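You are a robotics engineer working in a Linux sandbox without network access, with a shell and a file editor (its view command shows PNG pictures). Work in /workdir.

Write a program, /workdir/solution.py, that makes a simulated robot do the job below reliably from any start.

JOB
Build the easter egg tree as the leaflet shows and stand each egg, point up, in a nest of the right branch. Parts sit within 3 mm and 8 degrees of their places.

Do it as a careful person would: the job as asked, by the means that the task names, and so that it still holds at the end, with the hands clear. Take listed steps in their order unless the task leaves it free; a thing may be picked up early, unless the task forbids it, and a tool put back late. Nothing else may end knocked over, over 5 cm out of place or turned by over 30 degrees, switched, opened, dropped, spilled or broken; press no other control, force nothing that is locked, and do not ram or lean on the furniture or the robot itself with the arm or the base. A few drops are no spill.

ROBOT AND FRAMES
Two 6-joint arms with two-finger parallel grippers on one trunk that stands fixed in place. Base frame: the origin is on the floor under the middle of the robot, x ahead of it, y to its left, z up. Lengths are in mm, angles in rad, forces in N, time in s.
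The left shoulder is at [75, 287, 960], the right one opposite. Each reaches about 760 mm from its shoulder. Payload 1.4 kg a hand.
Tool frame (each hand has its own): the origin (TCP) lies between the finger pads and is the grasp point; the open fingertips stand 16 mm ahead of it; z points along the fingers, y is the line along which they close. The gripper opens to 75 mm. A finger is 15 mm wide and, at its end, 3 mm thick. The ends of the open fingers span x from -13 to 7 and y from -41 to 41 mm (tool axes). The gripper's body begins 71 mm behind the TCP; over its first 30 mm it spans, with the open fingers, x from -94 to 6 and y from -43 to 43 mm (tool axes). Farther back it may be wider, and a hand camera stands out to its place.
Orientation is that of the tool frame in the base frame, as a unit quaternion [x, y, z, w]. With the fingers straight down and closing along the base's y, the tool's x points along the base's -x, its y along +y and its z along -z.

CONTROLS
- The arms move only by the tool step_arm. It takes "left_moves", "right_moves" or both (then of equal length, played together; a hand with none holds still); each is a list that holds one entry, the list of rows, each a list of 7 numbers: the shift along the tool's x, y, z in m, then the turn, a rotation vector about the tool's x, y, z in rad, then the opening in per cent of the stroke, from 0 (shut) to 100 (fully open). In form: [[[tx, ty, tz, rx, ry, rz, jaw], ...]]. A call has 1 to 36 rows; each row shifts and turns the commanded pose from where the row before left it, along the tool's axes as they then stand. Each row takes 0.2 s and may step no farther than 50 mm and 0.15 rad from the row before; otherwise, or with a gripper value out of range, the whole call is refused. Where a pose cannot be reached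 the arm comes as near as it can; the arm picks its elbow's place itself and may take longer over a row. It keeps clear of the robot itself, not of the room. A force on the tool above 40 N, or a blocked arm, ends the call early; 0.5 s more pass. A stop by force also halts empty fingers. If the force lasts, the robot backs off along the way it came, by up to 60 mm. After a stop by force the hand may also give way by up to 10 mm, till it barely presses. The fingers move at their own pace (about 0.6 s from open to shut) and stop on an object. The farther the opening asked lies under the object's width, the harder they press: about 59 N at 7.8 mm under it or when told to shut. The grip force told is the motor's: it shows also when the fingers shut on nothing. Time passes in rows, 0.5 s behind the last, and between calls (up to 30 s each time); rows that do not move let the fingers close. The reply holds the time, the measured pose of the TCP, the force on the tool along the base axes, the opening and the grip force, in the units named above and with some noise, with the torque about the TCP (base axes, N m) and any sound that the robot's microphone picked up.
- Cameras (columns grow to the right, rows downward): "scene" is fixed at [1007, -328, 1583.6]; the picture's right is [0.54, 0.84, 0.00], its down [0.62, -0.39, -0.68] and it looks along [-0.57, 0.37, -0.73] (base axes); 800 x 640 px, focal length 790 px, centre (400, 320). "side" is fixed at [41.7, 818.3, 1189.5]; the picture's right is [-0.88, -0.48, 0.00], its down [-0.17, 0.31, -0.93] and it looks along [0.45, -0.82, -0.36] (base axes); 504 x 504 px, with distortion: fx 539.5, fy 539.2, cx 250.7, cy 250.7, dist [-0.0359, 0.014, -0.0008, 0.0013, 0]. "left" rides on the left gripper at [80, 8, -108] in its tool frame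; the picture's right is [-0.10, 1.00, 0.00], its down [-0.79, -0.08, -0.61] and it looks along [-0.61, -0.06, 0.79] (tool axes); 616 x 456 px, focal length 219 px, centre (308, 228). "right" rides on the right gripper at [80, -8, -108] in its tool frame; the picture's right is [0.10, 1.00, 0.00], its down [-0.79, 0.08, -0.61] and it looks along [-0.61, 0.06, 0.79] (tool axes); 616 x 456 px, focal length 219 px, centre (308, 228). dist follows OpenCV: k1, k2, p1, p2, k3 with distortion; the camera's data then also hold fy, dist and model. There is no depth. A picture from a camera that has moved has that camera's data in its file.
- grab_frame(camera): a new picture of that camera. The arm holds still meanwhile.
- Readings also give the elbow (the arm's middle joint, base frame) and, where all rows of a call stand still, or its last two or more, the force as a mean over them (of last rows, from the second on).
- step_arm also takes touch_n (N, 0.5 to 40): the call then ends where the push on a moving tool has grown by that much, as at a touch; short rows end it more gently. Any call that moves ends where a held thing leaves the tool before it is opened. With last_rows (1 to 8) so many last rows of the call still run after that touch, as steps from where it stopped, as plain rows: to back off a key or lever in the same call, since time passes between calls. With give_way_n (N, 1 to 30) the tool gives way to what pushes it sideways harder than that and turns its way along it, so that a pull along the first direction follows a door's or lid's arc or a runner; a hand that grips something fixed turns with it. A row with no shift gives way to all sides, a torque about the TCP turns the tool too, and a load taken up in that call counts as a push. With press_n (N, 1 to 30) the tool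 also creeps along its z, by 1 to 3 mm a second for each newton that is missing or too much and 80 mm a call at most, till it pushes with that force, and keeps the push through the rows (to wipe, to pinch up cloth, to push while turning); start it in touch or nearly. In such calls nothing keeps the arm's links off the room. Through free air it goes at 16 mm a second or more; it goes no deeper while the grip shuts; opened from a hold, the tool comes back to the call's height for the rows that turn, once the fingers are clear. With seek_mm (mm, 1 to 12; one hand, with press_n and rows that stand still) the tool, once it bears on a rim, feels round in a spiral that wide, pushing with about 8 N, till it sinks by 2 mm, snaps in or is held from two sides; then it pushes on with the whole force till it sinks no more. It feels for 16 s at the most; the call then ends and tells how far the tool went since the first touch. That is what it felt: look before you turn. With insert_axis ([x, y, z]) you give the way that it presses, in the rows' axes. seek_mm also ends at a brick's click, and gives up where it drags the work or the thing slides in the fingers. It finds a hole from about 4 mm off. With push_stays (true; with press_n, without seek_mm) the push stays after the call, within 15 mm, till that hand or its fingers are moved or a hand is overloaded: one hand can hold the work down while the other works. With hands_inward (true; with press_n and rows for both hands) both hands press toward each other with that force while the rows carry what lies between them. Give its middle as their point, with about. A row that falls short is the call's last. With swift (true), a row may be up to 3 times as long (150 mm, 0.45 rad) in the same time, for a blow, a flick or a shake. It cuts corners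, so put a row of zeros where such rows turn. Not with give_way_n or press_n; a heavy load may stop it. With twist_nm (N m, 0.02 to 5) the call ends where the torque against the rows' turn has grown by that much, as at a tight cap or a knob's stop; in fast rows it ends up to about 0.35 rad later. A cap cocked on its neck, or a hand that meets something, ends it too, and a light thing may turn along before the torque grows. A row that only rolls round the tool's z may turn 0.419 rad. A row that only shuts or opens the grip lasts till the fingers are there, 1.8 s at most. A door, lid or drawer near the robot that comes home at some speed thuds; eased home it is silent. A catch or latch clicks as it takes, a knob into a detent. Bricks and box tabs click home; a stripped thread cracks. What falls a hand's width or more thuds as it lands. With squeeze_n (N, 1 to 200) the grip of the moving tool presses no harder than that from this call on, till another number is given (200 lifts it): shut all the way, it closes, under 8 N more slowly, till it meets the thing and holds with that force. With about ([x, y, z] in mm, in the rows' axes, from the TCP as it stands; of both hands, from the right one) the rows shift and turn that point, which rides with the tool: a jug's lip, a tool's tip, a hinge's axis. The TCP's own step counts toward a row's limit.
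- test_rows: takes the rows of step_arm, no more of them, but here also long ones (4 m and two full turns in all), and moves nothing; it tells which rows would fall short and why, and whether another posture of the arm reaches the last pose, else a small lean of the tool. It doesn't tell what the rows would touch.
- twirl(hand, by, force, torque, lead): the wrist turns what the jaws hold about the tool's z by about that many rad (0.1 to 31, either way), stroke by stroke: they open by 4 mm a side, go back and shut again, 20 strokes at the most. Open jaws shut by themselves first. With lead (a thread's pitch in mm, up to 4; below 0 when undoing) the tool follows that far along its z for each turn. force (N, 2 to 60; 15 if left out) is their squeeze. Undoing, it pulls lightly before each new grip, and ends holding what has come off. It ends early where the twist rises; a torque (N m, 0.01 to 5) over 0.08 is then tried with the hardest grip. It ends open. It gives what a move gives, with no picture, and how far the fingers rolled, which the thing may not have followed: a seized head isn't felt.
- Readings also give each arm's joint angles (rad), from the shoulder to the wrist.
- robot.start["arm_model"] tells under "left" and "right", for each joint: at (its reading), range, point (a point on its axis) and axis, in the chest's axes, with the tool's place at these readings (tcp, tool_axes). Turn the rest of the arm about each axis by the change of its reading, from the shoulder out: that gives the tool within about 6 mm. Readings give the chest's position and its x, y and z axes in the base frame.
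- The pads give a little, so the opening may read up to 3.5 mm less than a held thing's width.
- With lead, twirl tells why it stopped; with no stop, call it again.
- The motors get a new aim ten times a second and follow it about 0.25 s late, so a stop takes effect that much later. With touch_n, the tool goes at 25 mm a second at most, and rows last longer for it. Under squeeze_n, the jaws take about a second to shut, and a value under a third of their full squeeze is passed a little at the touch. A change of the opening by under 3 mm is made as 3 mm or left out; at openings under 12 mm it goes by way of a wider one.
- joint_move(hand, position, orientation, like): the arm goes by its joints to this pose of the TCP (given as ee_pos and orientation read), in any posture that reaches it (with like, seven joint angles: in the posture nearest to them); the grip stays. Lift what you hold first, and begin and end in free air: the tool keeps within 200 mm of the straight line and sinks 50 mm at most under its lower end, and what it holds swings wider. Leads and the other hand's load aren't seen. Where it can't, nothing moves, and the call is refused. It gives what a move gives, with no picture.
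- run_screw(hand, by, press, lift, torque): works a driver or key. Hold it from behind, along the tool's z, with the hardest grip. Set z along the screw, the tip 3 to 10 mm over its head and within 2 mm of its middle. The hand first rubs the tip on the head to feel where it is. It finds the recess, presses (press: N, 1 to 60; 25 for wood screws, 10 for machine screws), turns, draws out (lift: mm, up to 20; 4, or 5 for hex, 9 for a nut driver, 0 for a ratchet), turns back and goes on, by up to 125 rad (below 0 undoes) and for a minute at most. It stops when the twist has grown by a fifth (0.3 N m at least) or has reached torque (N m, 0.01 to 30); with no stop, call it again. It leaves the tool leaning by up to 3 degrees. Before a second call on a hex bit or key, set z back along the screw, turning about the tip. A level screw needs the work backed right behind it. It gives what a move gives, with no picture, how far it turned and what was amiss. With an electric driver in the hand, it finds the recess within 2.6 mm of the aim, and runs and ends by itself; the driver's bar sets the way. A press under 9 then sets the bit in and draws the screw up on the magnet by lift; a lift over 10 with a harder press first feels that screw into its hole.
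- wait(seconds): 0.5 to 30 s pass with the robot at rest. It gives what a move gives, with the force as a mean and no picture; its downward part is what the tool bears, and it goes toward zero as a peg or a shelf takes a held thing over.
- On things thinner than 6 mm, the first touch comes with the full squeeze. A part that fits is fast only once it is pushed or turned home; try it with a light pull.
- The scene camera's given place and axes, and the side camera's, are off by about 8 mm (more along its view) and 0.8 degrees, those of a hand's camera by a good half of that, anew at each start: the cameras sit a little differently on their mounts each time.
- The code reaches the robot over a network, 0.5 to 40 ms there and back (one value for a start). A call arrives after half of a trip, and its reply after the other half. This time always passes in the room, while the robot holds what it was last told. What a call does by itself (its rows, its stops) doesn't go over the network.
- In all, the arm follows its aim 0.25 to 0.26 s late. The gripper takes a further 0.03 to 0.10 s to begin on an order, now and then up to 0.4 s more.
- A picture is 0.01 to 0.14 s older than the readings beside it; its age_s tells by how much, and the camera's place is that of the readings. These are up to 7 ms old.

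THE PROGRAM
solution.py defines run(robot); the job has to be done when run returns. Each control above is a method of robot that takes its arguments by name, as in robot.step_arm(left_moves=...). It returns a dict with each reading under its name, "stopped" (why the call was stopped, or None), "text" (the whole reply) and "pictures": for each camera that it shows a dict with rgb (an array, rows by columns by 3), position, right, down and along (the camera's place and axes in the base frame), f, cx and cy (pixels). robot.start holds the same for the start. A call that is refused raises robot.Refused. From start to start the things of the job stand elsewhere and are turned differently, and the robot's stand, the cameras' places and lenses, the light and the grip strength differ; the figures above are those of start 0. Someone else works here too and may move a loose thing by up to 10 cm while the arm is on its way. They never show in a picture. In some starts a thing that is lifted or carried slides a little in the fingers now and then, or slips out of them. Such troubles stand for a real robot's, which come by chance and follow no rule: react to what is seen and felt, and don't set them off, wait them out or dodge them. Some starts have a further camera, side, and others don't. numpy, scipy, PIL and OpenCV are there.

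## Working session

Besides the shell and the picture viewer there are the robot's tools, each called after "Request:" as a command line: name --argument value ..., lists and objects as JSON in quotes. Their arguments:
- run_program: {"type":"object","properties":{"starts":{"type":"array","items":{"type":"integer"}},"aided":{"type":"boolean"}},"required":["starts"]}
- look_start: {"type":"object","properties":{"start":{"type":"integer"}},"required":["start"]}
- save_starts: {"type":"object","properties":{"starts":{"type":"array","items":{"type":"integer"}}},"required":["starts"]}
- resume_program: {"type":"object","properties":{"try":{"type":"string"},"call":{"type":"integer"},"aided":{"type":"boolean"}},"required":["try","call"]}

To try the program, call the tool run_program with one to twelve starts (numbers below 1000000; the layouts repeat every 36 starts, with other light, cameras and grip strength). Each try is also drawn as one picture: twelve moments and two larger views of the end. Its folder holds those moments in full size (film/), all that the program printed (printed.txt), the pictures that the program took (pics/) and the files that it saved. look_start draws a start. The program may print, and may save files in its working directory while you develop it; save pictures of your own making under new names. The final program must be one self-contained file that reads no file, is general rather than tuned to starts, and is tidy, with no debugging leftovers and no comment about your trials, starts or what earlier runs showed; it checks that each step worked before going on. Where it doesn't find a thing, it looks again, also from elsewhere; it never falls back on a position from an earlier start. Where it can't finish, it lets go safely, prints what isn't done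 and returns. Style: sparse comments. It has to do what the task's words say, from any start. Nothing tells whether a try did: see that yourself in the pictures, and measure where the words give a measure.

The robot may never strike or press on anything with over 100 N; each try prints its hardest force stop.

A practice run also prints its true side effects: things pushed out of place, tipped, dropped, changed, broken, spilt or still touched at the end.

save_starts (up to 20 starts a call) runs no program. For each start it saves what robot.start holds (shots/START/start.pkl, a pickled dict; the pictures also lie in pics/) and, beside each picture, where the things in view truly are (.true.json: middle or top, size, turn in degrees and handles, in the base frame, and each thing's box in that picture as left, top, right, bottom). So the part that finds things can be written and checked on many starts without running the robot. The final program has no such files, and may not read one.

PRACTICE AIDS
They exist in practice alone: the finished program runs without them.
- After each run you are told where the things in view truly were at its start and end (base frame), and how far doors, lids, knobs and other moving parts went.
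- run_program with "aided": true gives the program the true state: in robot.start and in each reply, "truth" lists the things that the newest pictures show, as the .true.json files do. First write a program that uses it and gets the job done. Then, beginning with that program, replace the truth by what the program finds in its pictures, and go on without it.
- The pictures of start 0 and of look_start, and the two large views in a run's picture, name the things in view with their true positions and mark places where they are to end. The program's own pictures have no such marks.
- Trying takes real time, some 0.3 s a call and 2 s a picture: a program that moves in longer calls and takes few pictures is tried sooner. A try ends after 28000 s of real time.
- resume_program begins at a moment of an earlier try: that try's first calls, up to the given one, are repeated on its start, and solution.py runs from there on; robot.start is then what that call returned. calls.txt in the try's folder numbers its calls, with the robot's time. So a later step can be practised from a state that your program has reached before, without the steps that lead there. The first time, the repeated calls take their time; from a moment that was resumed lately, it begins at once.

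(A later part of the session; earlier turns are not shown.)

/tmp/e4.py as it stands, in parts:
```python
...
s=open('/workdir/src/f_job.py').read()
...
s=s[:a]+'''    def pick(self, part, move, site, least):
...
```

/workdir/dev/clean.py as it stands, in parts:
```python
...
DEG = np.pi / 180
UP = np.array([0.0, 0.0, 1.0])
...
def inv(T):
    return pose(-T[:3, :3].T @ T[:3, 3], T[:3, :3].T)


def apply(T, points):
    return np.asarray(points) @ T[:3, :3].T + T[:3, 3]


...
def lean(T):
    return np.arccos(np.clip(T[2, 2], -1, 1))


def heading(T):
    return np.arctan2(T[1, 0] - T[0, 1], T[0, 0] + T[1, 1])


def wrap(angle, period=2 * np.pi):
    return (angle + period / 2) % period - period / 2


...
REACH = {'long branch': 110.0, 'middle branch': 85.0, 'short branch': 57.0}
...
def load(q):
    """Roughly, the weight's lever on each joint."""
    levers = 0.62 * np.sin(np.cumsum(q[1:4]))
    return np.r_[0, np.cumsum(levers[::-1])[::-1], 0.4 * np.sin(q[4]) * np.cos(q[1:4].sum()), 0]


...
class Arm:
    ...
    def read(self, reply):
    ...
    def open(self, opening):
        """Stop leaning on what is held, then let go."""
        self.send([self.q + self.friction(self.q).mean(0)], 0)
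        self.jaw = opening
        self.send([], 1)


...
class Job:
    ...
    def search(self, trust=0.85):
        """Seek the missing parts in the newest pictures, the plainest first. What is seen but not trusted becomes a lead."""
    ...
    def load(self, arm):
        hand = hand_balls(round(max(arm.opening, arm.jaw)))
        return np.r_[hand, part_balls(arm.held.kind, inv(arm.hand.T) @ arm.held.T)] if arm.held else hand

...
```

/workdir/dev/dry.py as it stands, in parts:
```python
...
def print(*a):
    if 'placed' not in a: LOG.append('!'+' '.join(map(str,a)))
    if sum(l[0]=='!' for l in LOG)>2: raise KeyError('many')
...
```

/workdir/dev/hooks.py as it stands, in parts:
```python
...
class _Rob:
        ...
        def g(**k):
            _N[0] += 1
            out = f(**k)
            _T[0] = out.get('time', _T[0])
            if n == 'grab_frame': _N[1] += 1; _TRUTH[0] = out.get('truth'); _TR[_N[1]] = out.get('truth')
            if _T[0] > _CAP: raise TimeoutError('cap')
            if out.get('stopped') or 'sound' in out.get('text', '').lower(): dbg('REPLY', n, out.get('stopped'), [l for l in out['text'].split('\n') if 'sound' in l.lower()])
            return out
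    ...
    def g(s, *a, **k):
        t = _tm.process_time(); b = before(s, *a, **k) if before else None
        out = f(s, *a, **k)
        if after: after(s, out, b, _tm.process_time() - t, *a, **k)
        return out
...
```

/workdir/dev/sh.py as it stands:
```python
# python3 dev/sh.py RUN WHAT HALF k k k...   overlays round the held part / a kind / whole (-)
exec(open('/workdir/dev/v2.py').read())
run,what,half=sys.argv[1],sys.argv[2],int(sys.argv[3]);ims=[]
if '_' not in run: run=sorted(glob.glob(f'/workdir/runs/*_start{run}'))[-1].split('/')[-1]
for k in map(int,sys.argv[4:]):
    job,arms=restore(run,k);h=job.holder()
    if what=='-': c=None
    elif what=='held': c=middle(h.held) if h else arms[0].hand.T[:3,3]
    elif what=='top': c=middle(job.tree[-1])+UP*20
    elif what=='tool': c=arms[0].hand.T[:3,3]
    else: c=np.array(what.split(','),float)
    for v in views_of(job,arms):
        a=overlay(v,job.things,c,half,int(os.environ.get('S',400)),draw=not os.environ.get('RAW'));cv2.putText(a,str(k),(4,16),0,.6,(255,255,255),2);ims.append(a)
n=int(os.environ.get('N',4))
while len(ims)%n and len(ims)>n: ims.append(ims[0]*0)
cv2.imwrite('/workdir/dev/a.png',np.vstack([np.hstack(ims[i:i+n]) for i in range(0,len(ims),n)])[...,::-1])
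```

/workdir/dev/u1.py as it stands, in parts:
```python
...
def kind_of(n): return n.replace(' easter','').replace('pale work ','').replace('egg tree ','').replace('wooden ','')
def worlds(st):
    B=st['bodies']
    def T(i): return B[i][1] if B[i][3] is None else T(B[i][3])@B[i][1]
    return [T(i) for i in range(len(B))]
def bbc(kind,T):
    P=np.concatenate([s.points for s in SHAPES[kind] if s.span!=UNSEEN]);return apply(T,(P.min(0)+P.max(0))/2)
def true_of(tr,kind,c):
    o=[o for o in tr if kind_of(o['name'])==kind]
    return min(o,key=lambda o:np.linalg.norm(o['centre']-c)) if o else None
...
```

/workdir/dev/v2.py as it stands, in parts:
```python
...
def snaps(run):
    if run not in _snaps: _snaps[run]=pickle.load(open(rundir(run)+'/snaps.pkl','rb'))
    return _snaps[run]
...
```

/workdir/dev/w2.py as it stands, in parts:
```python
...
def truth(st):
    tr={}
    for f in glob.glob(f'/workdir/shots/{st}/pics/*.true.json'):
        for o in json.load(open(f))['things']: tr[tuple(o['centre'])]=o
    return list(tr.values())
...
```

```bash
cd /workdir; export OMP_NUM_THREADS=1; python3 - <<'E'
import pickle,glob,numpy as np
np.set_printoptions(precision=0,suppress=True,linewidth=200)
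TR=pickle.load(open('runs/013_start99/truth.pkl','rb'))
for o in TR[10][:3]: print(o)
for r in sorted(glob.glob('runs/013_*')):
    SN=pickle.load(open(r+'/snaps.pkl','rb'))
    for a in (0,1):
        L=np.array([s['after']['arms'][a]['lag'] for s in SN if 'after' in s])*1000
        print(r[-2:],a,'med',np.median(L,0)[0],np.median(L,0)[1],'ext',L.min(0)[0],L.max(0)[1])
E
```

```text
{'name': 'trunk piece', 'centre': [232.0, 107.0, 783.0], 'size': [27.0, 27.0, 62.0], 'yaw': -71.0, 'tilt': 0, 'foot_top_z': [752.0, 814.0]}
{'name': 'long branch', 'centre': [470.0, 385.0, 760.0], 'size': [266.0, 46.0, 17.0], 'yaw': -90.0, 'tilt': 0, 'foot_top_z': [752.0, 769.0]}
{'name': 'red easter egg', 'centre': [470.0, -15.0, 779.0], 'size': [42.0, 42.0, 55.0], 'yaw': -90.0, 'tilt': 0, 'foot_top_z': [752.0, 807.0]}
72 0 med [ -6. -30. -25. -17. -14. -12.] [ 5. 22. 13. 16. 17. 13.] ext [ -8. -33. -29. -25. -19. -16.] [ 7. 27. 17. 20. 23. 17.]
72 1 med [ -5. -25. -22. -19. -13. -15.] [ 7. 23. 15. 16. 12. 18.] ext [ -7. -31. -30. -25. -19. -16.] [ 9. 38. 17. 24. 16. 22.]
73 0 med [ -6. -32.  -8. -23. -13. -13.] [ 7. 15. 22.  9. 17. 11.] ext [-11. -39. -22. -28. -17. -15.] [10. 23. 27. 16. 19. 15.]
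73 1 med [ -7. -26. -28. -10. -13. -15.] [ 8. 24. 10. 20. 13. 15.] ext [-12. -32. -44. -17. -19. -19.] [13. 36. 17. 30. 17. 19.]
74 0 med [ -6. -31. -23. -15. -15. -16.] [10. 24. 12. 16. 17. 15.] ext [ -8. -33. -26. -18. -17. -19.] [12. 28. 16. 19. 24. 18.]
74 1 med [ -8. -28. -18. -15. -18. -18.] [ 6. 22. 14. 16. 16. 13.] ext [-13. -34. -25. -23. -20. -20.] [20. 24. 19. 26. 20. 16.]
76 0 med [ -7. -32. -30. -16. -11. -16.] [ 4. 23. 16. 13. 11. 12.] ext [ -9. -37. -37. -20. -16. -21.] [ 6. 33. 20. 18. 15. 15.]
76 1 med [ -5. -29. -16. -17. -16. -13.] [ 5. 21. 13. 13. 16. 13.] ext [ -9. -33. -22. -26. -25. -16.] [ 9. 32. 16. 16. 23. 15.]
79 0 med [ -7. -25. -26. -10. -17. -12.] [ 4. 28.  5. 18. 21. 12.] ext [-12. -33. -33. -18. -19. -17.] [11. 38. 16. 30. 23. 14.]
79 1 med [ -8. -23. -18. -15. -15. -11.] [ 6. 18. 14. 14. 18. 12.] ext [-11. -28. -39. -26. -17. -12.] [ 9. 37. 21. 30. 21. 14.]
81 0 med [ -9. -35. -19. -19. -15. -14.] [ 5. 20. 14. 16. 14. 10.] ext [-16. -40. -32. -31. -19. -18.] [ 8. 31. 22. 20. 21. 13.]
81 1 med [ -7. -28. -20. -24. -15. -15.] [ 7. 20. 16. 17. 14. 16.] ext [-10. -35. -30. -28. -20. -18.] [14. 28. 22. 24. 22. 20.]
83 0 med [ -9. -29. -19. -23. -17. -15.] [10. 28. 23. 18. 19. 16.] ext [-13. -34. -27. -53. -51. -19.] [20. 72. 38. 81. 53. 33.]
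83 1 med [ -7. -26. -19. -17. -14. -13.] [ 1. 14. 15. 12. 14. 11.] ext [ -7. -28. -24. -19. -14. -13.] [ 8. 23. 23. 21. 15. 11.]
86 0 med [ -7. -26. -21. -16. -16. -14.] [ 3. 24. 12. 19. 17. 14.] ext [ -24.  -32.  -24.  -25. -107.  -17.] [  6. 138.  22. 101.  21.  30.]
86 1 med [-10. -30. -15. -29.  -8. -19.] [ 7. 29. 12. 13. 16. 12.] ext [-16. -32. -24. -29. -13. -23.] [10. 30. 18. 18. 19. 14.]
87 0 med [ -7. -25. -21. -17. -13. -15.] [ 6. 24. 11. 19. 14. 12.] ext [-10. -33. -31. -29. -16. -18.] [ 9. 34. 17. 26. 16. 14.]
87 1 med [ -6. -28. -25. -16. -16. -15.] [ 1. 21. 15. 20. 14. 14.] ext [ -7. -35. -29. -19. -18. -19.] [ 4. 24. 20. 22. 15. 15.]
89 0 med [ -7. -35.  -7. -23. -15. -13.] [10. 16. 20.  4. 19. 13.] ext [-10. -41. -23. -31. -18. -14.] [11. 24. 27. 17. 24. 16.]
89 1 med [ -8. -32. -13. -19. -14. -14.] [ 6. 19. 19. 11. 14. 14.] ext [-11. -42. -23. -30. -21. -16.] [12. 24. 38. 18. 25. 19.]
92 0 med [ -8. -30. -21. -17. -13. -16.] [10. 21. 13. 18. 14. 17.] ext [-11. -35. -31. -22. -17. -18.] [15. 30. 18. 29. 20. 32.]
92 1 med [ -3. -18. -27. -22. -18.  -4.] [ 3. 33. 12.  5.  7. 21.] ext [ -8. -28. -36. -35. -26. -14.] [14. 51. 18. 16. 12. 28.]
99 0 med [  -9.  -26.  -28.  -35. -143.  -20.] [  5.  73.  48. -99.  16.  14.] ext [ -44.  -34.  -38.  -41. -196.  -49.] [  9. 127.  49.  23.  20.  24.]
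99 1 med [ -7. -26. -22. -18. -16. -13.] [ 5. 26. 16. 17. 11. 13.] ext [-10. -34. -30. -19. -17. -14.] [ 8. 34. 21. 34. 22. 19.]
```

```bash
cd /workdir; export OMP_NUM_THREADS=1; cat > dev/x2.py <<'E'
# trunk yaw: estimate minus truth, by stage
exec(open('/workdir/dev/u1.py').read().split("if __name__")[0])
import re,glob
for r in sorted(glob.glob('/workdir/runs/%s_*'%sys.argv[1])):
    run=r.split('/')[-1];SN,TR=load(run);out={};
    for k,sn in enumerate(SN[:90]):
        if 'after' not in sn or 'before' not in sn: continue
        st=sn['before'];W=worlds(st);B=st['bodies'];tr=(TR.get(st['pic']+1) or [])+(TR.get(st['pic']+2) or [] if len(sn['arms'])==2 else [])
        h=next((x['held'] for x in st['arms'] if x['held'] is not None),None)
        n=len([i for i in st['tree'] if B[i][0]=='trunk piece'])
        if h is not None and B[h][0]=='trunk piece':
            t=true_of(tr,'trunk piece',bbc('trunk piece',W[h]))
            if t and lean(W[h])<.5: out.setdefault(n,[]).append('%.0f'%(wrap(heading(W[h])-t['yaw']*DEG,np.pi/2)/DEG))
        elif n and h is not None and len(st['tree'])==2*n+1:
            i=st['tree'][-1];t=true_of(tr,'trunk piece',bbc('trunk piece',W[i]))
            if t: out.setdefault(n-1,[]).append('s%.0f/%.0f'%(wrap(heading(W[i])-t['yaw']*DEG,np.pi/2)/DEG,wrap(t['yaw']*DEG,np.pi/2)/DEG))
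    print(run[-2:],' | '.join(' '.join([x for x in v if x[0]!='s'][:7]+[x for x in v if x[0]=='s'][:4]) for v in out.values()))
E
python3 dev/x2.py 013
```

```text
72 -0 -0 -1 -1 -1 -1 s-1/1 s-1/1 s-1/1 s-1/1 | -1 -1 -1 -1 -1 -2 s-1/2 s-1/2 s-2/2 s-2/2 | 0 1 2 2 2 2 1 s1/-1 s1/-1 s1/-1 s0/-1
73 -3 -3 -2 -2 -3 -3 -2 s-2/3 s-2/3 s-2/3 s-2/3 | -2 -2 -2 -3 -3 -3 s-1/3 s-1/3 s-1/3 s-1/3 | -1 -0 1 2 2 2 2 s2/-1 s2/-1 s2/-1 s2/-1
74 -4 -5 -0 -0 -0 1 1 s1/-1 s1/-1 s1/-1 s2/-1 | -2 -2 -3 -4 -3 -3 s-2/3 s-2/3 s-2/3 s-2/3 | -2 -3 -3 -4 -4 -4 -4 s-2/3 s-2/3 s-2/3 s-2/3
76 -3 -3 -2 -2 -2 -2 -2 s-2/0 s-2/0 s-2/0 s-1/0 | -1 -2 -1 -1 -1 -1 -2 s-3/0 s-3/0 s-3/0 s-3/0 | -0 1 0 -0 -0 -0
79 3 4 4 4 3 3 4 s-0/0 s-0/0 s0/0 s0/0 | -1 -1 -5 -6 -6 -7 -2 s-0/2 s-0/2 s-0/2 s-0/2
81 4 2 2 1 0 0 0 s-1/0 s-1/0 s-1/0 s-0/0 | -2 -2 2 2 2 2 -3 s-3/1 s-3/1 s-2/1 s-2/1 | 0 0 -1 0 -1 -1 -0 s-1/1 s-1/1 s-1/1 s-0/1
83 1 -5 -3 -3 -0 0 1 s7/1 s7/1 s7/1 s7/1
86 -0 0 1 0 2 3 4 s-1/0 s-1/0 s-1/0 s-1/0
87 5 2 1 0 0 0 0 s2/2 s2/2 s2/2 s2/2 | 4 3 -0 -1 -1 -1 -1 s1/3 s1/3 s1/3 s1/3 | 0 1 3 3 3 3 3 s3/-1 s3/-1 s3/-1 s4/-1
89 1 2 1 2 2 2 2 s3/-1 s3/-1 s3/-1 s4/-1 | 3 3 3 3 3 3 3 s2/-3 s2/-3 s3/-3 s3/-3 | 1 -2 1 1 1 1 s1/0 s0/0 s1/0 s1/0
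92 2 2 2 2 2 2 s2/-2 s2/-2 s2/-2 s2/-2 | 2 2 2 2 2 2 s2/-2 s2/-2 s2/-2 s1/-2 | -1 1 1 0 -0 s1/0 s1/0 s1/0 s2/0
99 -1 -2 -0 -1 -0 -1 0
```

```bash
cd /workdir; export OMP_NUM_THREADS=1; cat > dev/x3.py <<'E'
# true yaw of the stack over time (only changes)
exec(open('/workdir/dev/u1.py').read().split("if __name__")[0])
import re,glob
for r in sorted(glob.glob('/workdir/runs/%s_*'%sys.argv[1])):
    run=r.split('/')[-1];SN,TR=load(run);hist={};foot=None
    for p,tr in TR.items():
        for o in tr or []:
            k=kind_of(o['name'])
            if k=='foot': foot=np.array(o['centre']);hist.setdefault('foot',[]).append((p,round(wrap(o['yaw']*DEG,np.pi/2)/DEG)))
            if foot is None or 'egg' in k or k=='foot' or np.linalg.norm(o['centre'][:2]-foot[:2])>6: continue
            for name,z in (('t1',809),('lb',820),('t2',855),('mb',866),('t3',901),('sb',912),('bi',945)):
                if abs(o['centre'][2]-z)<2.5 and name[0]==k[0]: hist.setdefault(name,[]).append((p,round(wrap(o['yaw']*DEG,np.pi/2)/DEG)))
    def ch(h):
        o=[h[0]]
        for x in h[1:]:
            if abs(x[1]-o[-1][1])>=2: o.append(x)
        if o[-1][1]!=h[-1][1]: o.append(h[-1])
        return ','.join('%d'%y+('@%d'%p if i else '') for i,(p,y) in enumerate(o))
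    print(run[-2:],' '.join('%s:%s'%(k,ch(h)) for k,h in hist.items()))
E
python3 dev/x3.py 013 | cut -c1-260
```

```text
72 foot:0 t1:1 lb:0,1@260 t2:2,0@70,1@260 mb:-1,1@197,2@260 t3:-1,1@155,3@197,1@226 sb:-1,1@197,-1@239,0@260 bi:3,1@253,0@260
73 foot:0 t1:3,0@38 lb:1,-1@154,0@247 t2:3,1@74 mb:1,2@247 t3:-1,1@155,4@227,1@238,0@247 sb:1,4@225,0@238,1@247 bi:-1,1@155,3@225,0@240,1@247
74 foot:0 t1:-1,1@50,0@177 lb:0,-2@152 t2:3,0@63,2@82,0@140,-1@177 mb:0,-2@154 t3:3,1@97,-1@150,-2@177 sb:1,-1@150 bi:-3,-1@126,-3@150
76 foot:0 t1:1,0@151 lb:1 t2:0,-1@151 mb:-1 t3:-1
79 foot:0 t1:-2,0@90 lb:-1,0@234 t2:2,0@151 mb:-1
81 foot:0 t1:0,1@258 lb:0,1@258 t2:1,2@258 mb:2,3@258 t3:1,3@231,1@253 sb:2,5@233,2@237,0@251,-2@253 bi:-2,0@196,2@231,1@258
83 foot:0 t1:1,0@241
86 foot:0,2@117 t1:0,2@114
87 foot:0 t1:2,0@34,2@57,1@224 lb:0,1@224 t2:3,0@72,1@224 mb:0,1@224 t3:-1,1@139,0@224 sb:1,-1@215,-2@224 bi:0,4@185,1@215,0@224
89 foot:0 t1:-2,1@47,-1@65,3@179 lb:1,-1@67,1@149,3@155,0@167,4@179 t2:-3,-1@84,2@149,0@167,6@179,5@277 mb:0,2@149,0@167,10@179,7@185,9@196,7@221 t3:0,3@149,1@167,8@179,5@185,7@196,5@212 sb:0,2@149,0@169,8@179,6@185,8@198,6@208,4@238,6@254,4@268,3@277 bi:2,4@1
92 foot:0 t1:-2,0@79,-2@244 lb:-2,0@89,-2@156,-4@244 t2:-2,0@89,-2@158,0@172,-2@194,-5@244 mb:-1,1@99,-1@156,1@174,-3@194,-1@198,-3@200,-1@204,-4@216,-1@218,-5@244 t3:1,-2@156,0@172,2@190,-2@194,0@226,-2@230,-5@244 sb:1,-1@156,-3@158,-1@170,5@190,1@194,-1@200,
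99 foot:0,1@250
```

```bash
cd /workdir; export OMP_NUM_THREADS=1; cat > dev/x4.py <<'E'
# log lines round a picture number:  RUN PIC before after
import pickle,sys,re,glob
r=sorted(glob.glob('/workdir/runs/*_start'+sys.argv[1]))[-1] if '_' not in sys.argv[1] else '/workdir/runs/'+sys.argv[1]
SN=pickle.load(open(r+'/snaps.pkl','rb'));k=next(i for i,s in enumerate(SN) if 'after' in s and s['after']['pic']>=int(sys.argv[2]))
L=open(r+'/log.txt').read().split('\n');i=next(i for i,l in enumerate(L) if 'look#%d '%k in l)
print('\n'.join(l[:200] for l in L[max(i-int(sys.argv[3]),0):i+int(sys.argv[4])]))
E
python3 dev/x4.py 89 179 22 22
```

```text
[368 638s] search 0.0s missing [] 
[368 638s] PUT red egg on long branch [-0.2 -0.1 -0.1] lean 1.2 hd -0.1 holds True | tree leans [1.5 0.3 0.9 1.9 4.9 0.7 1.7 0.3]
[368 638s] plan 7.6s blue egg [ 545.2 -185.8  752. ] lean 0.0 hd -4.6 cost 10.9 right to middle branch [455.4  60.  864.1] tilt -25 rough 0
[369 650s] travel 0.2s right err [-0.4 -1.5 -2.5]
[370 650s] look#112 r 0.6mm 0.2deg m0.69  0.4s
[370 650s] search 0.0s missing [] 
[371 652s]   line r err [-0.  -0.1  1.4] F [0.  0.3 2.4]
[372 652s] look#113 r 0.4mm 0.1deg m0.68  0.3s
[372 652s] search 0.0s missing [] 
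[373 655s]   grip r (20,) 41.2 18.2
[374 655s] look#114 r 0.2mm 0.0deg m0.67 held [ 0.3 -0.1  0. ] [-0.2 -0.5 -0. ]  0.4s
[375 658s]   line r err [-2.4 -0.9 -2.8] F [ 0.   0.8 -2.7]
[377 668s] travel 1.6s right err [-0.7  2.9 -0.4]
[378 672s] watch 0.8s left True eye-target [-68.2 211.  147.5]
[380 672s] look#115 r 1.2mm 0.4deg m0.73 l 1.9mm 0.6deg m0.80 held [ 0.6  0.1 -1.5] [-0.2  1.1 -0.3] be:82/44 0.7s
[380 672s]   tilt blue egg share 0.76 q 0.82 [-15.  -16.   17.6] lean 83.6 hd -14.4 0.6s
[380 672s] search 0.0s missing [] 
[380 672s] >> the blue egg is held awkwardly
[381 672s] look#116 r 0.1mm 0.0deg m0.73 held [ 0.1  0.9 -0.1] [1.4 0.1 0.1] be:54/74 0.4s
[381 672s]   tilt blue egg share 0.77 q 1.04 [0. 0. 0.] lean 0.0 hd 0.0 0.2s
[382 681s] travel 1.2s right err [ 0.1 -0.5  0.3]
[383 681s]   tipping middle branch [-0.2 -0.   0. ]
[383 681s] look#117 r 1.1mm 0.4deg m0.65 held [-0.5  1.1 -0.3] [3.8 1.1 0.6] be:50/82 mb:148/53 0.9s
[383 681s]   tilt blue egg share 1.00 q 1.56 [4.  8.9 0.1] lean 17.2 hd -2.4 0.2s
[383 681s] search 0.0s missing [] 
[384 684s] travel 0.1s right err [ 0.8 -2.2 -4.7]
[385 684s]   tipping middle branch [-0.  -3.3  0.9]
[385 684s] look#118 r 0.8mm 0.2deg m0.60 held [0.5 0.1 0.2] [-0.3 -0.6 -0.3] be:56/95 mb:165/37 0.6s
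[385 684s]   tilt blue egg share 0.95 q 1.57 [0. 0. 0.] lean 0.0 hd 0.0 0.1s
[385 684s] search 0.0s missing [] 
[386 686s]   line r err [ 0.1 -1.2  5.3] F [0.8 0.7 6. ]
[387 686s]   tipping middle branch [-1.   0.4  0.7]
[387 686s] look#119 r 0.7mm 0.1deg m0.58 held [-0.3  0.1 -0.1] [ 0.3  0.4 -0.9] be:56/96 mb:124/40 0.9s
[388 688s]   line r err [ 0.1 -0.7  6.8] F [4.8 4.6 1.7]
[389 688s]   tipping middle branch [1.1 1.2 1.2]
[389 688s] look#120 r 0.5mm 0.1deg m0.59 held [-0.2 -0.  -0.2] [ 0.3  0.2 -0.2] be:55/96 mb:156/47 0.7s
[390 690s]   line r err [ 0.7 -1.8  6.3] F [4.2 1.1 8.3]
[391 690s]   tipping middle branch [0.1 0.  1.6]
[391 690s] look#121 r 0.5mm 0.1deg m0.57 held [-0.2 -0.  -0. ] [0.1 0.3 0.2] be:56/96 0.5s
[393 692s]   open r (48.8,) 48.7
[394 694s]   line r err [-0.4 -0.6 -0.5] F [ 0.7  0.8 -2.5]
[395 694s] look#122 r 0.9mm 0.1deg m0.43 be:57/53 0.4s
[395 694s]   tilt blue egg share 0.54 q 0.06 [10.1  2.8  2.7] lean 27.0 hd -0.4 0.4s
[395 694s] FORGET blue egg [409.8  11.2 754.7] lean 27.0 hd -0.4
```

```bash
cd /workdir; export OMP_NUM_THREADS=1; S=330 N=4 python3 dev/sh.py 89 held 80 114 115 116 117 119 121 122; python3 dev/x4.py 89 185 8 30 | cut -c1-170
```

```text
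[395 694s] look#122 r 0.9mm 0.1deg m0.43 be:57/53 0.4s
[395 694s]   tilt blue egg share 0.54 q 0.06 [10.1  2.8  2.7] lean 27.0 hd -0.4 0.4s
[395 694s] FORGET blue egg [409.8  11.2 754.7] lean 27.0 hd -0.4
[395 694s] search 0.5s missing [] be [-115.1  -58.7   20.6] lean 96.2 hd -51.0
[395 694s] PUT blue egg on board [ 4.9 26.2 25.5] lean 95.3 hd 128.5 holds False | tree leans [0.7 0.7 1.5 1.4 0.9 0.9 1.2 0.7 0.6]
[395 694s] plan 9.4s blue egg [407.    2.4 772.6] lean 96.2 hd -49.8 cost 11.6 right to middle branch [456.7  49.1 863.6] tilt 55 rough 0
[397 714s] travel 0.4s right err [-3.4 -3.2 -2.9]
[398 714s]   tipping long branch [-0.2 -0.   0.2]
[398 714s] look#123 r 2.0mm 0.4deg m0.43 tp:33/58 fo:123/44 0.9s
[398 714s]   tilt blue egg share 0.95 q 1.28 [-12.6  16.1  30.2] lean 110.5 hd -52.4 0.2s
[398 714s] search 0.0s missing [] 
[399 716s]   line r err [-0.7 -2.2 -1.9] F [0.8 0.3 2.1]
[400 716s] look#124 r 0.6mm 0.1deg m0.39 bo:95/47 fo:122/58 bi:42/60 0.9s
[400 716s]   tilt blue egg share 0.87 q 1.10 [-13.8  15.9  26.9] lean 101.7 hd -48.1 0.2s
[400 716s] search 0.0s missing [] 
[401 719s]   hit r err [-1.  -2.3  0. ]
[402 719s] look#125 r 0.4mm 0.1deg m0.53 fo:128/52 0.3s
[402 719s]   tilt blue egg share 0.97 q 1.25 [-14.2  16.7  26.4] lean 101.1 hd -51.3 0.2s
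[402 719s] search 0.0s missing [] 
[403 722s]   hit r err [-0.  -1.4  0.3]
[404 722s] look#126 r 0.1mm 0.1deg m0.56 fo:129/57 0.4s
[404 722s]   tilt blue egg share 0.97 q 1.27 [-14.7  16.6  26.9] lean 102.8 hd -51.9 0.2s
[404 722s] search 0.0s missing [] 
[405 725s]   grip r (20,) 40.0 17.8
[406 725s] look#127 r 0.3mm 0.1deg m0.48 held [ 0.   0.1 -0.1] [-0.1  0.3  0.2] fo:131/47 0.4s
[407 727s]   line r err [-1.8 -0.8 -2.2] F [-0.3 -0.1 -4. ]
[408 735s] travel 0.7s right err [-0.4 -0.8 -8.1]
[409 738s] watch 0.6s left True eye-target [-16.5 210.2 123.9]
[411 738s] look#128 r 4.8mm 1.0deg m0.78 l 2.1mm 0.4deg m0.71 held [-0.7 -0.1  1. ] [-0.4  1.4 -0.3] be:106/88 0.8s
[411 738s]   tilt blue egg share 0.88 q 1.42 [0. 0. 0.] lean 0.0 hd 0.0 0.2s
[411 738s] search 0.0s missing [] 
[412 741s]   line r err [ 0.5 -2.2 -4. ] F [-0.9 -8.1  0.1]
[414 741s] look#129 r 0.4mm 0.1deg m0.81 l 0.2mm 0.0deg m0.62 held [-0.   0.1  0.1] [0.1 0.2 0. ] be:109/88 0.8s
[415 744s]   hit r err [-1.   0.6 -1.6]
[416 745s]   hit r err [-0.2  0.9 -0.3]
[417 747s]   hit r err [-0.5  0.6  1.1]
[419 747s] look#130 r 1.1mm 0.2deg m0.79 l 0.4mm 0.0deg m0.58 held [ 0.1  0.2 -0.4] [ 0.2  0.3 -0.2] be:108/83 0.9s
[420 750s]   hit r err [-0.   0.9  0.2]
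```

View /workdir/dev/a.png

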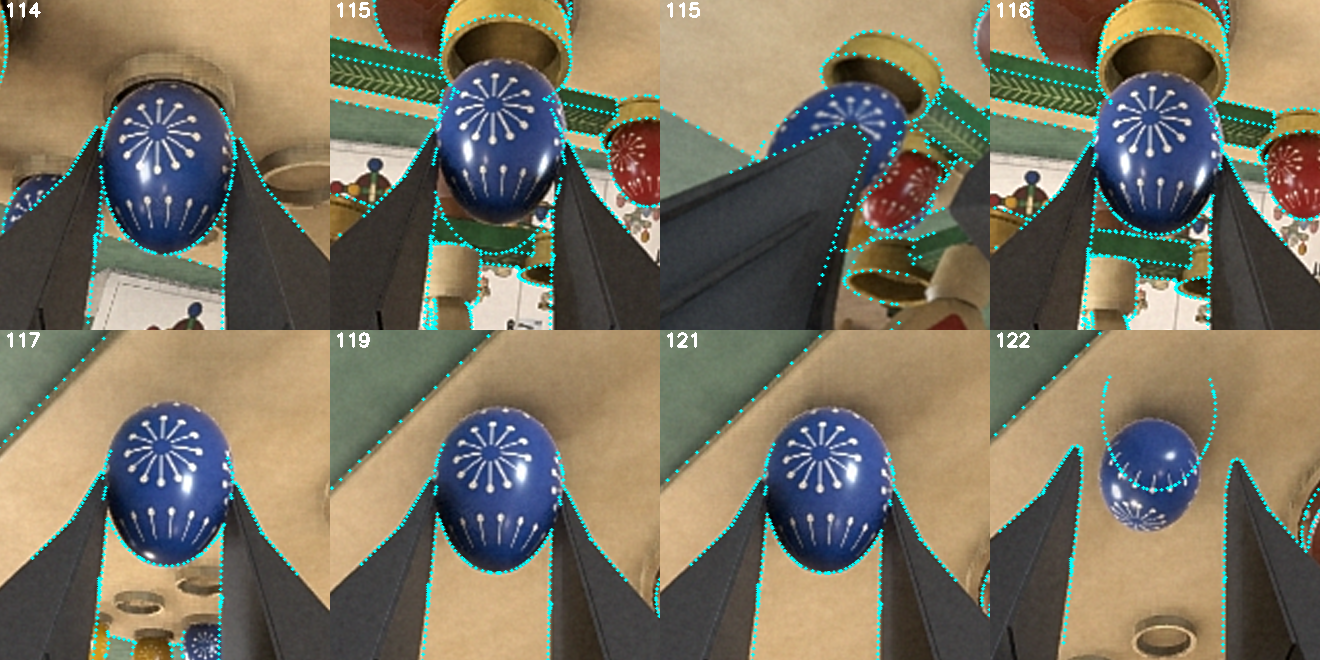

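```bash
cd /workdir; export OMP_NUM_THREADS=1; cat > dev/x5.py <<'E'
# true motion of held parts in the tool's frame between looks
exec(open('/workdir/dev/u1.py').read().split("if __name__")[0])
import re,glob
for r in sorted(glob.glob('/workdir/runs/%s_*'%sys.argv[1])):
    run=r.split('/')[-1];SN,TR=load(run);prev=None;out=[]
    for k,sn in enumerate(SN):
        if 'after' not in sn or 'before' not in sn: continue
        st=sn['after'];W=worlds(st);B=st['bodies'];tr=(TR.get(st['pic']) or [])+(TR.get(st['pic']-1) or [] if len(sn['arms'])==2 else [])
        a=next((i for i,x in enumerate(st['arms']) if x['held'] is not None),None)
        if a is None: prev=None;continue
        h=st['arms'][a]['held'];kind=B[h][0];t=true_of(tr,kind,bbc(kind,W[h]))
        f=[i for i in st['tree'] if B[i][0]=='board' or B[i][0]=='foot']
        if not t: continue
        bo=[o for o in tr if 'board' in o['name']]
        if not bo: continue
        off=W[0][:2,3]-np.array(bo[0]['centre'][:2])
        tool=W[-4+a];p=apply(inv(tool),np.array(t['centre'])+np.r_[off,0]);g=tool[:3,:3].T@-UP
        if prev and prev[0]==h and np.linalg.norm(p-prev[1])<60 and (np.linalg.norm(p-prev[1])>4.5 or abs(t['tilt']-prev[2])>7 and np.linalg.norm(g-prev[3])<0.12):
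            out.append('#%d %s d%s g%s tilt %d>%d(est %d)'%(k,kind[:6],(p-prev[1]).round(),g.round(1),prev[2],t['tilt'],lean(W[h])/DEG))
        prev=(h,p,t['tilt'],g)
    print(run[-2:]);[print('   ',o) for o in out[:9]]
E
python3 dev/x5.py 013 | cut -c1-150
```

```text
72
73
74
    #64 bird d[-1. -4.  3.] g[ 0.9 -0.   0.5] tilt 99>3(est 0)
76
    #47 trunk  d[-0. -7.  2.] g[ 1.  -0.   0.3] tilt 90>2(est 1)
79
    #13 trunk  d[-4.  6. -2.] g[0.2 0.  1. ] tilt 53>55(est 1)
    #64 long b d[ 6.  3. -2.] g[ 0.2 -0.   1. ] tilt 0>1(est 0)
    #73 trunk  d[-3. -3.  2.] g[0.5 0.  0.9] tilt 0>0(est 0)
    #85 middle d[ 1.  7. -0.] g[ 0.2 -0.   1. ] tilt 0>0(est 0)
81
83
    #8 trunk  d[ 1. -6.  2.] g[-0.2 -0.   1. ] tilt 90>95(est 95)
    #50 long b d[ 4. -7. -1.] g[0.2 0.  1. ] tilt 0>1(est 1)
    #116 long b d[2. 2. 4.] g[ 0.5 -0.1  0.9] tilt 159>173(est 10)
86
    #44 long b d[ 5.  1. -3.] g[0.6 0.  0.8] tilt 0>2(est 0)
    #71 long b d[-3. -0. -8.] g[ 0.8 -0.   0.6] tilt 8>18(est 2)
    #73 long b d[-7.  4. -8.] g[0.6 0.3 0.8] tilt 25>14(est 34)
    #76 long b d[ 1. -4.  1.] g[0.6 0.1 0.8] tilt 14>4(est 6)
    #77 long b d[ 2.  1. -5.] g[0.5 0.1 0.9] tilt 4>23(est 8)
87
    #7 trunk  d[ 3. -6.  1.] g[-0.3 -0.   0.9] tilt 0>0(est 0)
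    #18 long b d[-4.  9. -1.] g[0.2 0.  1. ] tilt 0>1(est 1)
    #29 trunk  d[-4.  6.  1.] g[ 0.2 -0.   1. ] tilt 0>1(est 1)
    #39 middle d[-0.  8.  0.] g[ 0.2 -0.   1. ] tilt 0>0(est 0)
    #48 trunk  d[-3. -9.  0.] g[-0.  0.  1.] tilt 0>0(est 0)
    #58 short  d[ 5.  9. -1.] g[0.2 0.  1. ] tilt 0>1(est 1)
    #74 bird d[-8. -2.  1.] g[ 0.2 -0.   1. ] tilt 0>1(est 1)
    #96 red eg d[-4. -9.  1.] g[-0.  0.  1.] tilt 0>1(est 0)
    #104 blue e d[ -4. -10.   1.] g[ 0.1 -0.   1. ] tilt 1>1(est 0)
89
    #21 long b d[-2.  5.  1.] g[ 0.6 -0.   0.8] tilt 0>2(est 1)
    #51 middle d[-1. -6. -1.] g[0.5 0.  0.9] tilt 0>1(est 0)
    #69 short  d[-0.  4.  4.] g[-0.5  0.   0.9] tilt 0>2(est 2)
    #79 bird d[-4. -3.  5.] g[0.8 0.  0.7] tilt 0>1(est 0)
    #115 blue e d[ 0. -1. 12.] g[ 0.4 -0.   0.9] tilt 0>1(est 1)
    #139 blue e d[-2. -2.  5.] g[ 0.9 -0.   0.3] tilt 2>3(est 3)
    #149 blue e d[-5. -1.  2.] g[0.4 0.  0.9] tilt 4>3(est 2)
    #158 yellow d[-5. -3.  4.] g[0.6 0.  0.8] tilt 0>1(est 0)
    #177 yellow d[-4. -3.  3.] g[ 0.6 -0.   0.8] tilt 1>1(est 0)
92
    #72 short  d[3. 2. 3.] g[ 0.8 -0.   0.6] tilt 0>1(est 1)
    #95 red eg d[ 2.  4. -3.] g[0.8 0.  0.6] tilt 1>1(est 1)
99
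    #84 trunk  d[-3. -3. -2.] g[-0.6 -0.1  0.8] tilt 14>10(est 9)
    #109 trunk  d[ 1. -8.  2.] g[ 0.8 -0.1  0.6] tilt 90>12(est 12)
```

```bash
cd /workdir; export OMP_NUM_THREADS=1; grep -nE "PUT|FORGET|>>|tilt|REPLY|plan|grip|missing \['" runs/013_start74/log.txt | awk '/egg/{f=1} f' | grep -n "" | sed -n 1,400p | grep -vE "tilt .* lean [0-4]\.[0-9] " | cut -d: -f3- | cut -c1-175 | sed -n 1,75p
```

```text
[265 423s] plan 2.9s red egg [ 439.2 -119.   752. ] lean 0.0 hd -1.2 cost 4.1 left to long branch [439.9 166.2 817.7] tilt 25 rough 0
[278 457s]   grip l (20,) 40.3 19.6
[299 494s] PUT red egg on long branch [-0.4 -0.2 -0. ] lean 8.6 hd 0.2 holds True | tree leans [0.4 7.8 6.5 7.5 6.8 7.2 6.9]
[299 494s] plan 4.4s red egg [ 518.9 -120.2  752. ] lean 0.0 hd -2.7 cost 1.1 right to long branch [437.2 -53.7 833.8] tilt 5 rough 0
[306 514s]   grip r (20,) 41.0 19.5
[333 550s] PUT red egg on long branch [-1.1 -0.3 -0.6] lean 1.0 hd -0.1 holds True | tree leans [2.4 1.  2.1 1.2 0.4 0.4 0.6 1. ]
[333 550s] plan 2.2s blue egg [ 438.8 -194.9  752. ] lean 0.0 hd -8.7 cost 5.8 left to middle branch [526.5  52.1 864.7] tilt -55 rough 0
[339 569s]   grip l (20,) 41.0 20.3
[342 575s] REPLY step_arm stopped in row 5 (left hand): the held thing left the tool; the commanded pose is now the measured one []
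[344 577s] >> the left arm stopped: stopped in row 5 (left hand): the held thing left the tool; the commanded pose is now the measured one
[344 577s] FORGET blue egg [ 424.4 -180.2  919.2] lean 5.2 hd -11.1
[346 580s] plan 1.1s blue egg [ 347.5 -112.1  772.5] lean 95.9 hd -42.4 cost 3.3 right to middle branch [527.4  51.8 861.9] tilt -75 rough 0
[349 592s]   tilt blue egg share 0.91 q 1.36 [-16.4  14.4  21.1] lean 96.1 hd -32.3 0.2s
[351 595s]   tilt blue egg share 0.64 q 0.70 [ -1.9 -13.9   7.5] lean 42.8 hd 5.1 0.3s
[351 595s] >> the blue egg is turned otherwise than it seemed
[351 595s] plan 9.2s blue egg [ 359.3 -143.3  759.5] lean 42.8 hd 5.1 cost 2.8 right to middle branch [529.6  52.1 860.4] tilt -70 rough 0
[353 611s]   tilt blue egg share 0.68 q 0.97 [-7.5 21.7 20.1] lean 80.8 hd 24.1 0.4s
[353 611s] >> the blue egg is turned otherwise than it seemed
[353 611s] plan 1.5s blue egg [ 355.3 -107.7  772.1] lean 80.8 hd 24.1 cost 2.6 right to middle branch [526.3  51.6 861.7] tilt -62 rough 0
[355 622s]   tilt blue egg share 0.81 q 1.25 [-3.2 12.4  1.9] lean 30.3 hd -1.9 0.2s
[355 622s] >> the blue egg is turned otherwise than it seemed
[355 622s] plan 11.8s blue egg [ 365.3 -112.3  753.9] lean 30.3 hd -1.9 cost 3.0 right to middle branch [527.8  52.9 861.3] tilt -60 rough 0
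[357 640s]   tilt blue egg share 0.89 q 1.19 [20.4  4.7 12.1] lean 68.0 hd 15.0 0.4s
[357 640s] >> the blue egg is turned otherwise than it seemed
[357 640s] plan 1.5s blue egg [ 389.6 -116.5  764.1] lean 68.0 hd 15.0 cost 2.9 left to middle branch [526.5  52.8 862.6] tilt 35 rough 0
[362 655s]   tilt blue egg share 0.90 q 1.33 [ 18.7 -12.9  12.6] lean 67.2 hd -6.6 0.3s
[362 655s] >> the blue egg is turned otherwise than it seemed
[362 655s] plan 1.3s blue egg [ 390.6 -131.6  764.6] lean 67.2 hd -6.6 cost 2.9 left to middle branch [526.6  53.1 863.5] tilt 35 rough 0
[364 659s]   tilt blue egg share 0.95 q 1.39 [ 14.4 -10.8   7.5] lean 56.8 hd -15.1 0.2s
[366 662s]   tilt blue egg share 0.93 q 1.37 [ 14.8 -10.8   6.1] lean 54.8 hd -13.5 0.2s
[368 664s]   tilt blue egg share 0.93 q 1.41 [10.5 -9.1 -0.3] lean 37.5 hd -14.5 0.2s
[368 664s] >> the blue egg is turned otherwise than it seemed
[368 664s] plan 10.6s blue egg [ 383.5 -131.1  751.7] lean 37.5 hd -14.5 cost 2.2 left to middle branch [526.9  52.1 863.2] tilt 25 rough 0
[370 677s]   tilt blue egg share 0.82 q 1.26 [ 3.5 -4.6 -0. ] lean 21.2 hd 3.8 0.2s
[370 677s] >> the blue egg is turned otherwise than it seemed
[370 677s] plan 2.0s blue egg [ 375.9 -125.9  752. ] lean 21.2 hd 3.8 cost 3.4 left to middle branch [528.4  53.3 861.1] tilt 30 rough 0
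[372 685s]   tilt blue egg share 0.88 q 1.38 [-10.5   5.9   0.9] lean 29.5 hd -2.1 0.2s
[372 685s] >> the blue egg is turned otherwise than it seemed
[372 685s] plan 9.5s blue egg [ 360.8 -113.8  752.9] lean 29.5 hd -2.1 cost 2.8 right to middle branch [528.8  52.8 861. ] tilt -60 rough 0
[376 712s]   tilt blue egg share 0.65 q 0.84 [ -5.6 -21.3  24.3] lean 100.8 hd 13.6 0.3s
[376 712s] >> the blue egg is turned otherwise than it seemed
[376 712s] plan 1.2s blue egg [ 365.  -140.1  776.3] lean 100.8 hd 13.6 cost 6.4 left to middle branch [526.7  53.  862.7] tilt 75 rough 0
[381 730s]   tilt blue egg share 0.84 q 1.20 [-18.9  -6.4   7.4] lean 60.1 hd 0.4 0.4s
[381 730s] >> the blue egg is turned otherwise than it seemed
[381 730s] plan 1.1s blue egg [ 350.2 -128.1  759.4] lean 60.1 hd 0.4 cost 3.6 right to middle branch [525.9  53.2 864.4] tilt -90 rough 0
[385 749s]   tilt blue egg share 0.91 q 1.43 [ 8.3 24.8 10.4] lean 71.1 hd -13.4 0.4s
[385 749s] >> the blue egg is turned otherwise than it seemed
[385 749s] >> Not done: the blue egg is not in its place. Not on the tree: blue egg, blue egg, yellow egg, yellow egg
```

```bash
cd /workdir; export OMP_NUM_THREADS=1; cat > dev/x6.py <<'E'
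# true state of lying eggs over time
exec(open('/workdir/dev/u1.py').read().split("if __name__")[0])
import glob
for r in sorted(glob.glob('/workdir/runs/%s'%sys.argv[1])):
    run=r.split('/')[-1];SN,TR=load(run);out=[];last=None
    ks={}
    for k,sn in enumerate(SN):
        if 'after' in sn:
            for p in (sn['after']['pic'],sn['after']['pic']-1): ks.setdefault(p,k)
    for p,tr in TR.items():
        for o in tr or []:
            if 'egg' in o['name'] and 'tree' not in o['name'] and o['tilt']>14:
                s=(o['name'][:3],*map(int,o['centre']),int(o['yaw']),o['tilt'])
                if s!=last: out.append('#%s %s %d,%d,%d y%d t%d'%(ks.get(p),*s))
                last=s
    if out: print(run,'; '.join(out[:40]))
E
python3 dev/x6.py '013_*'; grep -n "tilt blue" runs/013_start74/log.txt | head -0; grep -E "look#" runs/013_start74/log.txt | awk -F'look#' '{print $1 $2}' | awk '$2+0>=577' | cut -c1-80 | head -8
```

```text
013_start72 #117 red 439,177,838 y166 t16; #121 red 439,177,838 y165 t15
013_start74 #103 blu 366,-130,772 y-143 t104; #105 blu 372,-123,772 y-140 t104; #108 blu 375,-120,771 y-135 t104
013_start89 #118 blu 398,5,790 y-171 t20; #119 blu 399,6,780 y-171 t21; #120 blu 398,6,780 y-170 t21; #122 blu 421,-19,772 y-131 t104; #127 blu 421,-20,772 y-131 t104
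013_start92 #119 blu 439,111,875 y-105 t19; #120 blu 435,98,869 y-105 t36; #121 blu 435,98,870 y-105 t37; #122 blu 434,98,870 y-105 t38; #131 blu 435,97,870 y-107 t38; #132 blu 620,108,923 y-47 t62; #133 blu 625,110,905 y-48 t61; #134 blu 631,109,889 y-53 t58; #135 blu 632,112,884 y-53 t59; #136 blu 632,112,892 y-54 t59; #137 blu 626,110,883 y-52 t59; #138 blu 631,112,887 y-53 t59; #139 blu 628,113,881 y-52 t59; #140 blu 627,114,883 y-53 t59; #141 blu 629,113,883 y-53 t59; #142 blu 631,112,913 y-53 t59; #143 blu 631,112,914 y-54 t59; #144 blu 624,112,909 y-53 t59; #145 blu 624,113,902 y-55 t58; #146 blu 628,109,882 y-55 t58; #147 blu 630,113,885 y-54 t58; #148 blu 629,114,884 y-54 t58; #149 blu 630,113,884 y-55 t58; #150 blu 630,114,884 y-55 t58; #151 blu 629,115,882 y-55 t57; #152 blu 628,114,883 y-55 t57; #153 blu 630,115,884 y-56 t57; #154 blu 630,115,909 y-56 t57; #155 blu 630,115,910 y-56 t57; #156 blu 625,113,910 y-60 t56; #157 blu 625,110,895 y-57 t58; #158 blu 627,110,925 y-59 t58; #160 blu 621,104,912 y-58 t57; #161 blu 623,104,898 y-60 t56; #162 blu 628,108,883 y-59 t56
[346 580s] 103 r 1.4mm 0.3deg m0.66  0.2s
[349 592s] 104 r 0.9mm 0.2deg m0.61  0.2s
[351 595s] 105 r 0.1mm 0.0deg m0.42 fo:77/53 be:69/43 0.2s
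[353 611s] 106 r 2.0mm 0.3deg m0.49 mb:54/57 fo:80/50 be:60/47 0.9s
[355 622s] 107 r 1.9mm 0.3deg m0.53 be:47/60 0.3s
[357 640s] 108 r 1.0mm 0.2deg m0.45 fo:116/58 be:61/51 0.3s
[360 652s] 109 l 2.8mm 0.6deg m0.59 be:65/58 0.4s
[362 655s] 110 l 1.1mm 0.1deg m0.56 fo:136/59 0.4s
```

```bash
cd /workdir; export OMP_NUM_THREADS=1; cat > dev/x7.py <<'E'
# after each egg PUT: true tilt of branch and egg, egg's offset along the branch (outward +)
exec(open('/workdir/dev/u1.py').read().split("if __name__")[0])
import re,glob
for r in sorted(glob.glob('/workdir/runs/%s'%sys.argv[1])):
    run=r.split('/')[-1];SN,TR=load(run);out=[]
    for l in open(r+'/log.txt'):
        m=re.search(r'look#(\d+)',l)
        if m: k=int(m[1])
        m=re.search(r'PUT (\w+) egg on (\w+ branch)',l)
        if m:
            s=[]
            for kk in (k-1,k,k+1):
                if kk>=len(SN) or 'after' not in SN[kk]: continue
                p=SN[kk]['after']['pic'];tr=(TR.get(p) or [])+(TR.get(p-1) or [])
                b=[o for o in tr if kind_of(o['name'])==m[2]]
                st=SN[k]['after'];W=worlds(st)
                if not b: continue
                b=b[0];e=[o for o in tr if kind_of(o['name'])==m[1]+' egg' and o['centre'][2]>815 and np.linalg.norm((np.array(o['centre'])-b['centre'])[:2])<140]
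                a=[i for i,x in enumerate(SN[k-1]['after']['arms']) if x['held'] is not None]
                if not e or not a: continue
                h=SN[k-1]['after']['arms'][a[0]]['held'];e=min(e,key=lambda o:np.linalg.norm(o['centre']-worlds(SN[k-1]['after'])[h][:3,3]))
                d=np.array(e['centre'])-b['centre'];t=b['tilt']*DEG
                s.append('b%d e%d r%.1f'%(b['tilt'],e['tilt'],np.hypot(*d[:2])*np.cos(t)-d[2]*np.sin(t)-REACH[m[2]]))
            out.append(m[1][0]+' '+' > '.join(s))
    if out: print(run[-2:]);[print('    ',' || '.join(out[i:i+2])) for i in range(0,len(out),2)]
E
python3 dev/x7.py '013_*'
```

```text
72
     r b2 e10 r-0.8 > b5 e16 r3.1 > b5 e16 r3.1 || r b0 e1 r-1.0 > b6 e6 r-1.0 > b6 e6 r-1.0
     r b3 e1 r-1.3 > b0 e0 r0.0 > b0 e0 r0.0 || b b0 e3 r-1.0 > b5 e5 r1.2 > b5 e5 r1.2
     b b1 e0 r-0.5 > b0 e0 r0.0 > b0 e0 r0.0 || y b0 e2 r0.0 > b7 e7 r0.4 > b7 e7 r0.4
     y b0 e2 r0.0 > b0 e0 r1.0 > b0 e0 r1.0
73
     r b0 e0 r0.0 > b11 e11 r0.8 > b11 e11 r0.8 || r b1 e2 r1.6 > b4 e4 r0.5 > b4 e4 r0.5
     r b0 e1 r0.0 > b0 e0 r0.0 > b0 e0 r0.0 || b b0 e0 r-1.0 > b12 e12 r-1.6 > b12 e12 r-1.6
     b b0 e2 r1.0 > b6 e6 r0.7 > b6 e6 r0.7 || b b2 e1 r-1.0 > b0 e0 r1.1 > b0 e0 r1.1
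     y b3 e2 r-1.0 > b5 e5 r1.2 > b5 e5 r1.2 || y b0 e1 r1.0 > b0 e0 r1.0 > b0 e0 r1.0
74
     r b0 e4 r-1.0 > b7 e7 r-0.2 > b7 e7 r-0.2 || r b1 e0 r-1.4 > b0 e0 r0.0 > b0 e0 r0.0
81
     r b1 e3 r-0.4 > b1 e1 r-1.4 > b1 e1 r-1.4 || r b1 e0 r0.6 > b0 e0 r0.0 > b0 e0 r0.0
     b b1 e1 r-0.4 > b5 e5 r1.2 > b5 e5 r1.2 || b b1 e1 r-1.4 > b0 e0 r-0.9 > b0 e0 r-0.9
     y b0 e1 r0.1 > b8 e8 r0.1 > b8 e8 r0.1 || y b0 e2 r0.0 > b0 e0 r-1.0 > b0 e0 r-1.0
87
     r b1 e0 r-0.4 > b2 e2 r0.2 > b2 e2 r0.2 || r b0 e0 r1.0 > b0 e0 r1.0 > b0 e0 r1.0
     b b2 e0 r0.2 > b10 e10 r1.1 > b11 e11 r0.7 || b b0 e0 r0.0 > b0 e0 r0.0 > b0 e0 r0.0
     y b0 e1 r0.0 > b7 e7 r-0.6 > b8 e7 r-0.9 || y b1 e2 r-1.4 > b0 e0 r-0.9 > b0 e0 r-0.9
89
     r b2 e4 r-0.7 > b2 e2 r2.3 > b2 e2 r2.3 || r b0 e1 r1.0 > b0 e0 r2.0 > b0 e0 r2.0
     b b0 e2 r2.1 > b2 e2 r2.5 > b2 e2 r2.5 || b b3 e1 r-2.3 > b4 e4 r-1.7 > b4 e4 r-1.7
     b b0 e1 r0.8 > b0 e0 r0.7 > b0 e0 r0.7 || y b2 e0 r-1.8 > b8 e8 r-0.7 > b8 e8 r-0.7
     y b1 e2 r0.9 > b8 e8 r-0.8 > b8 e8 r-0.8 || y b0 e1 r1.1 > b0 e0 r1.1 > b0 e0 r1.1
92
     r b0 e2 r-1.0 > b5 e5 r-0.8 > b5 e5 r-0.8 || r b0 e2 r1.0 > b0 e0 r1.1 > b0 e0 r1.1
     b b0 e1 r1.0 > b12 e19 r4.5 > b18 e19 r-0.9
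```

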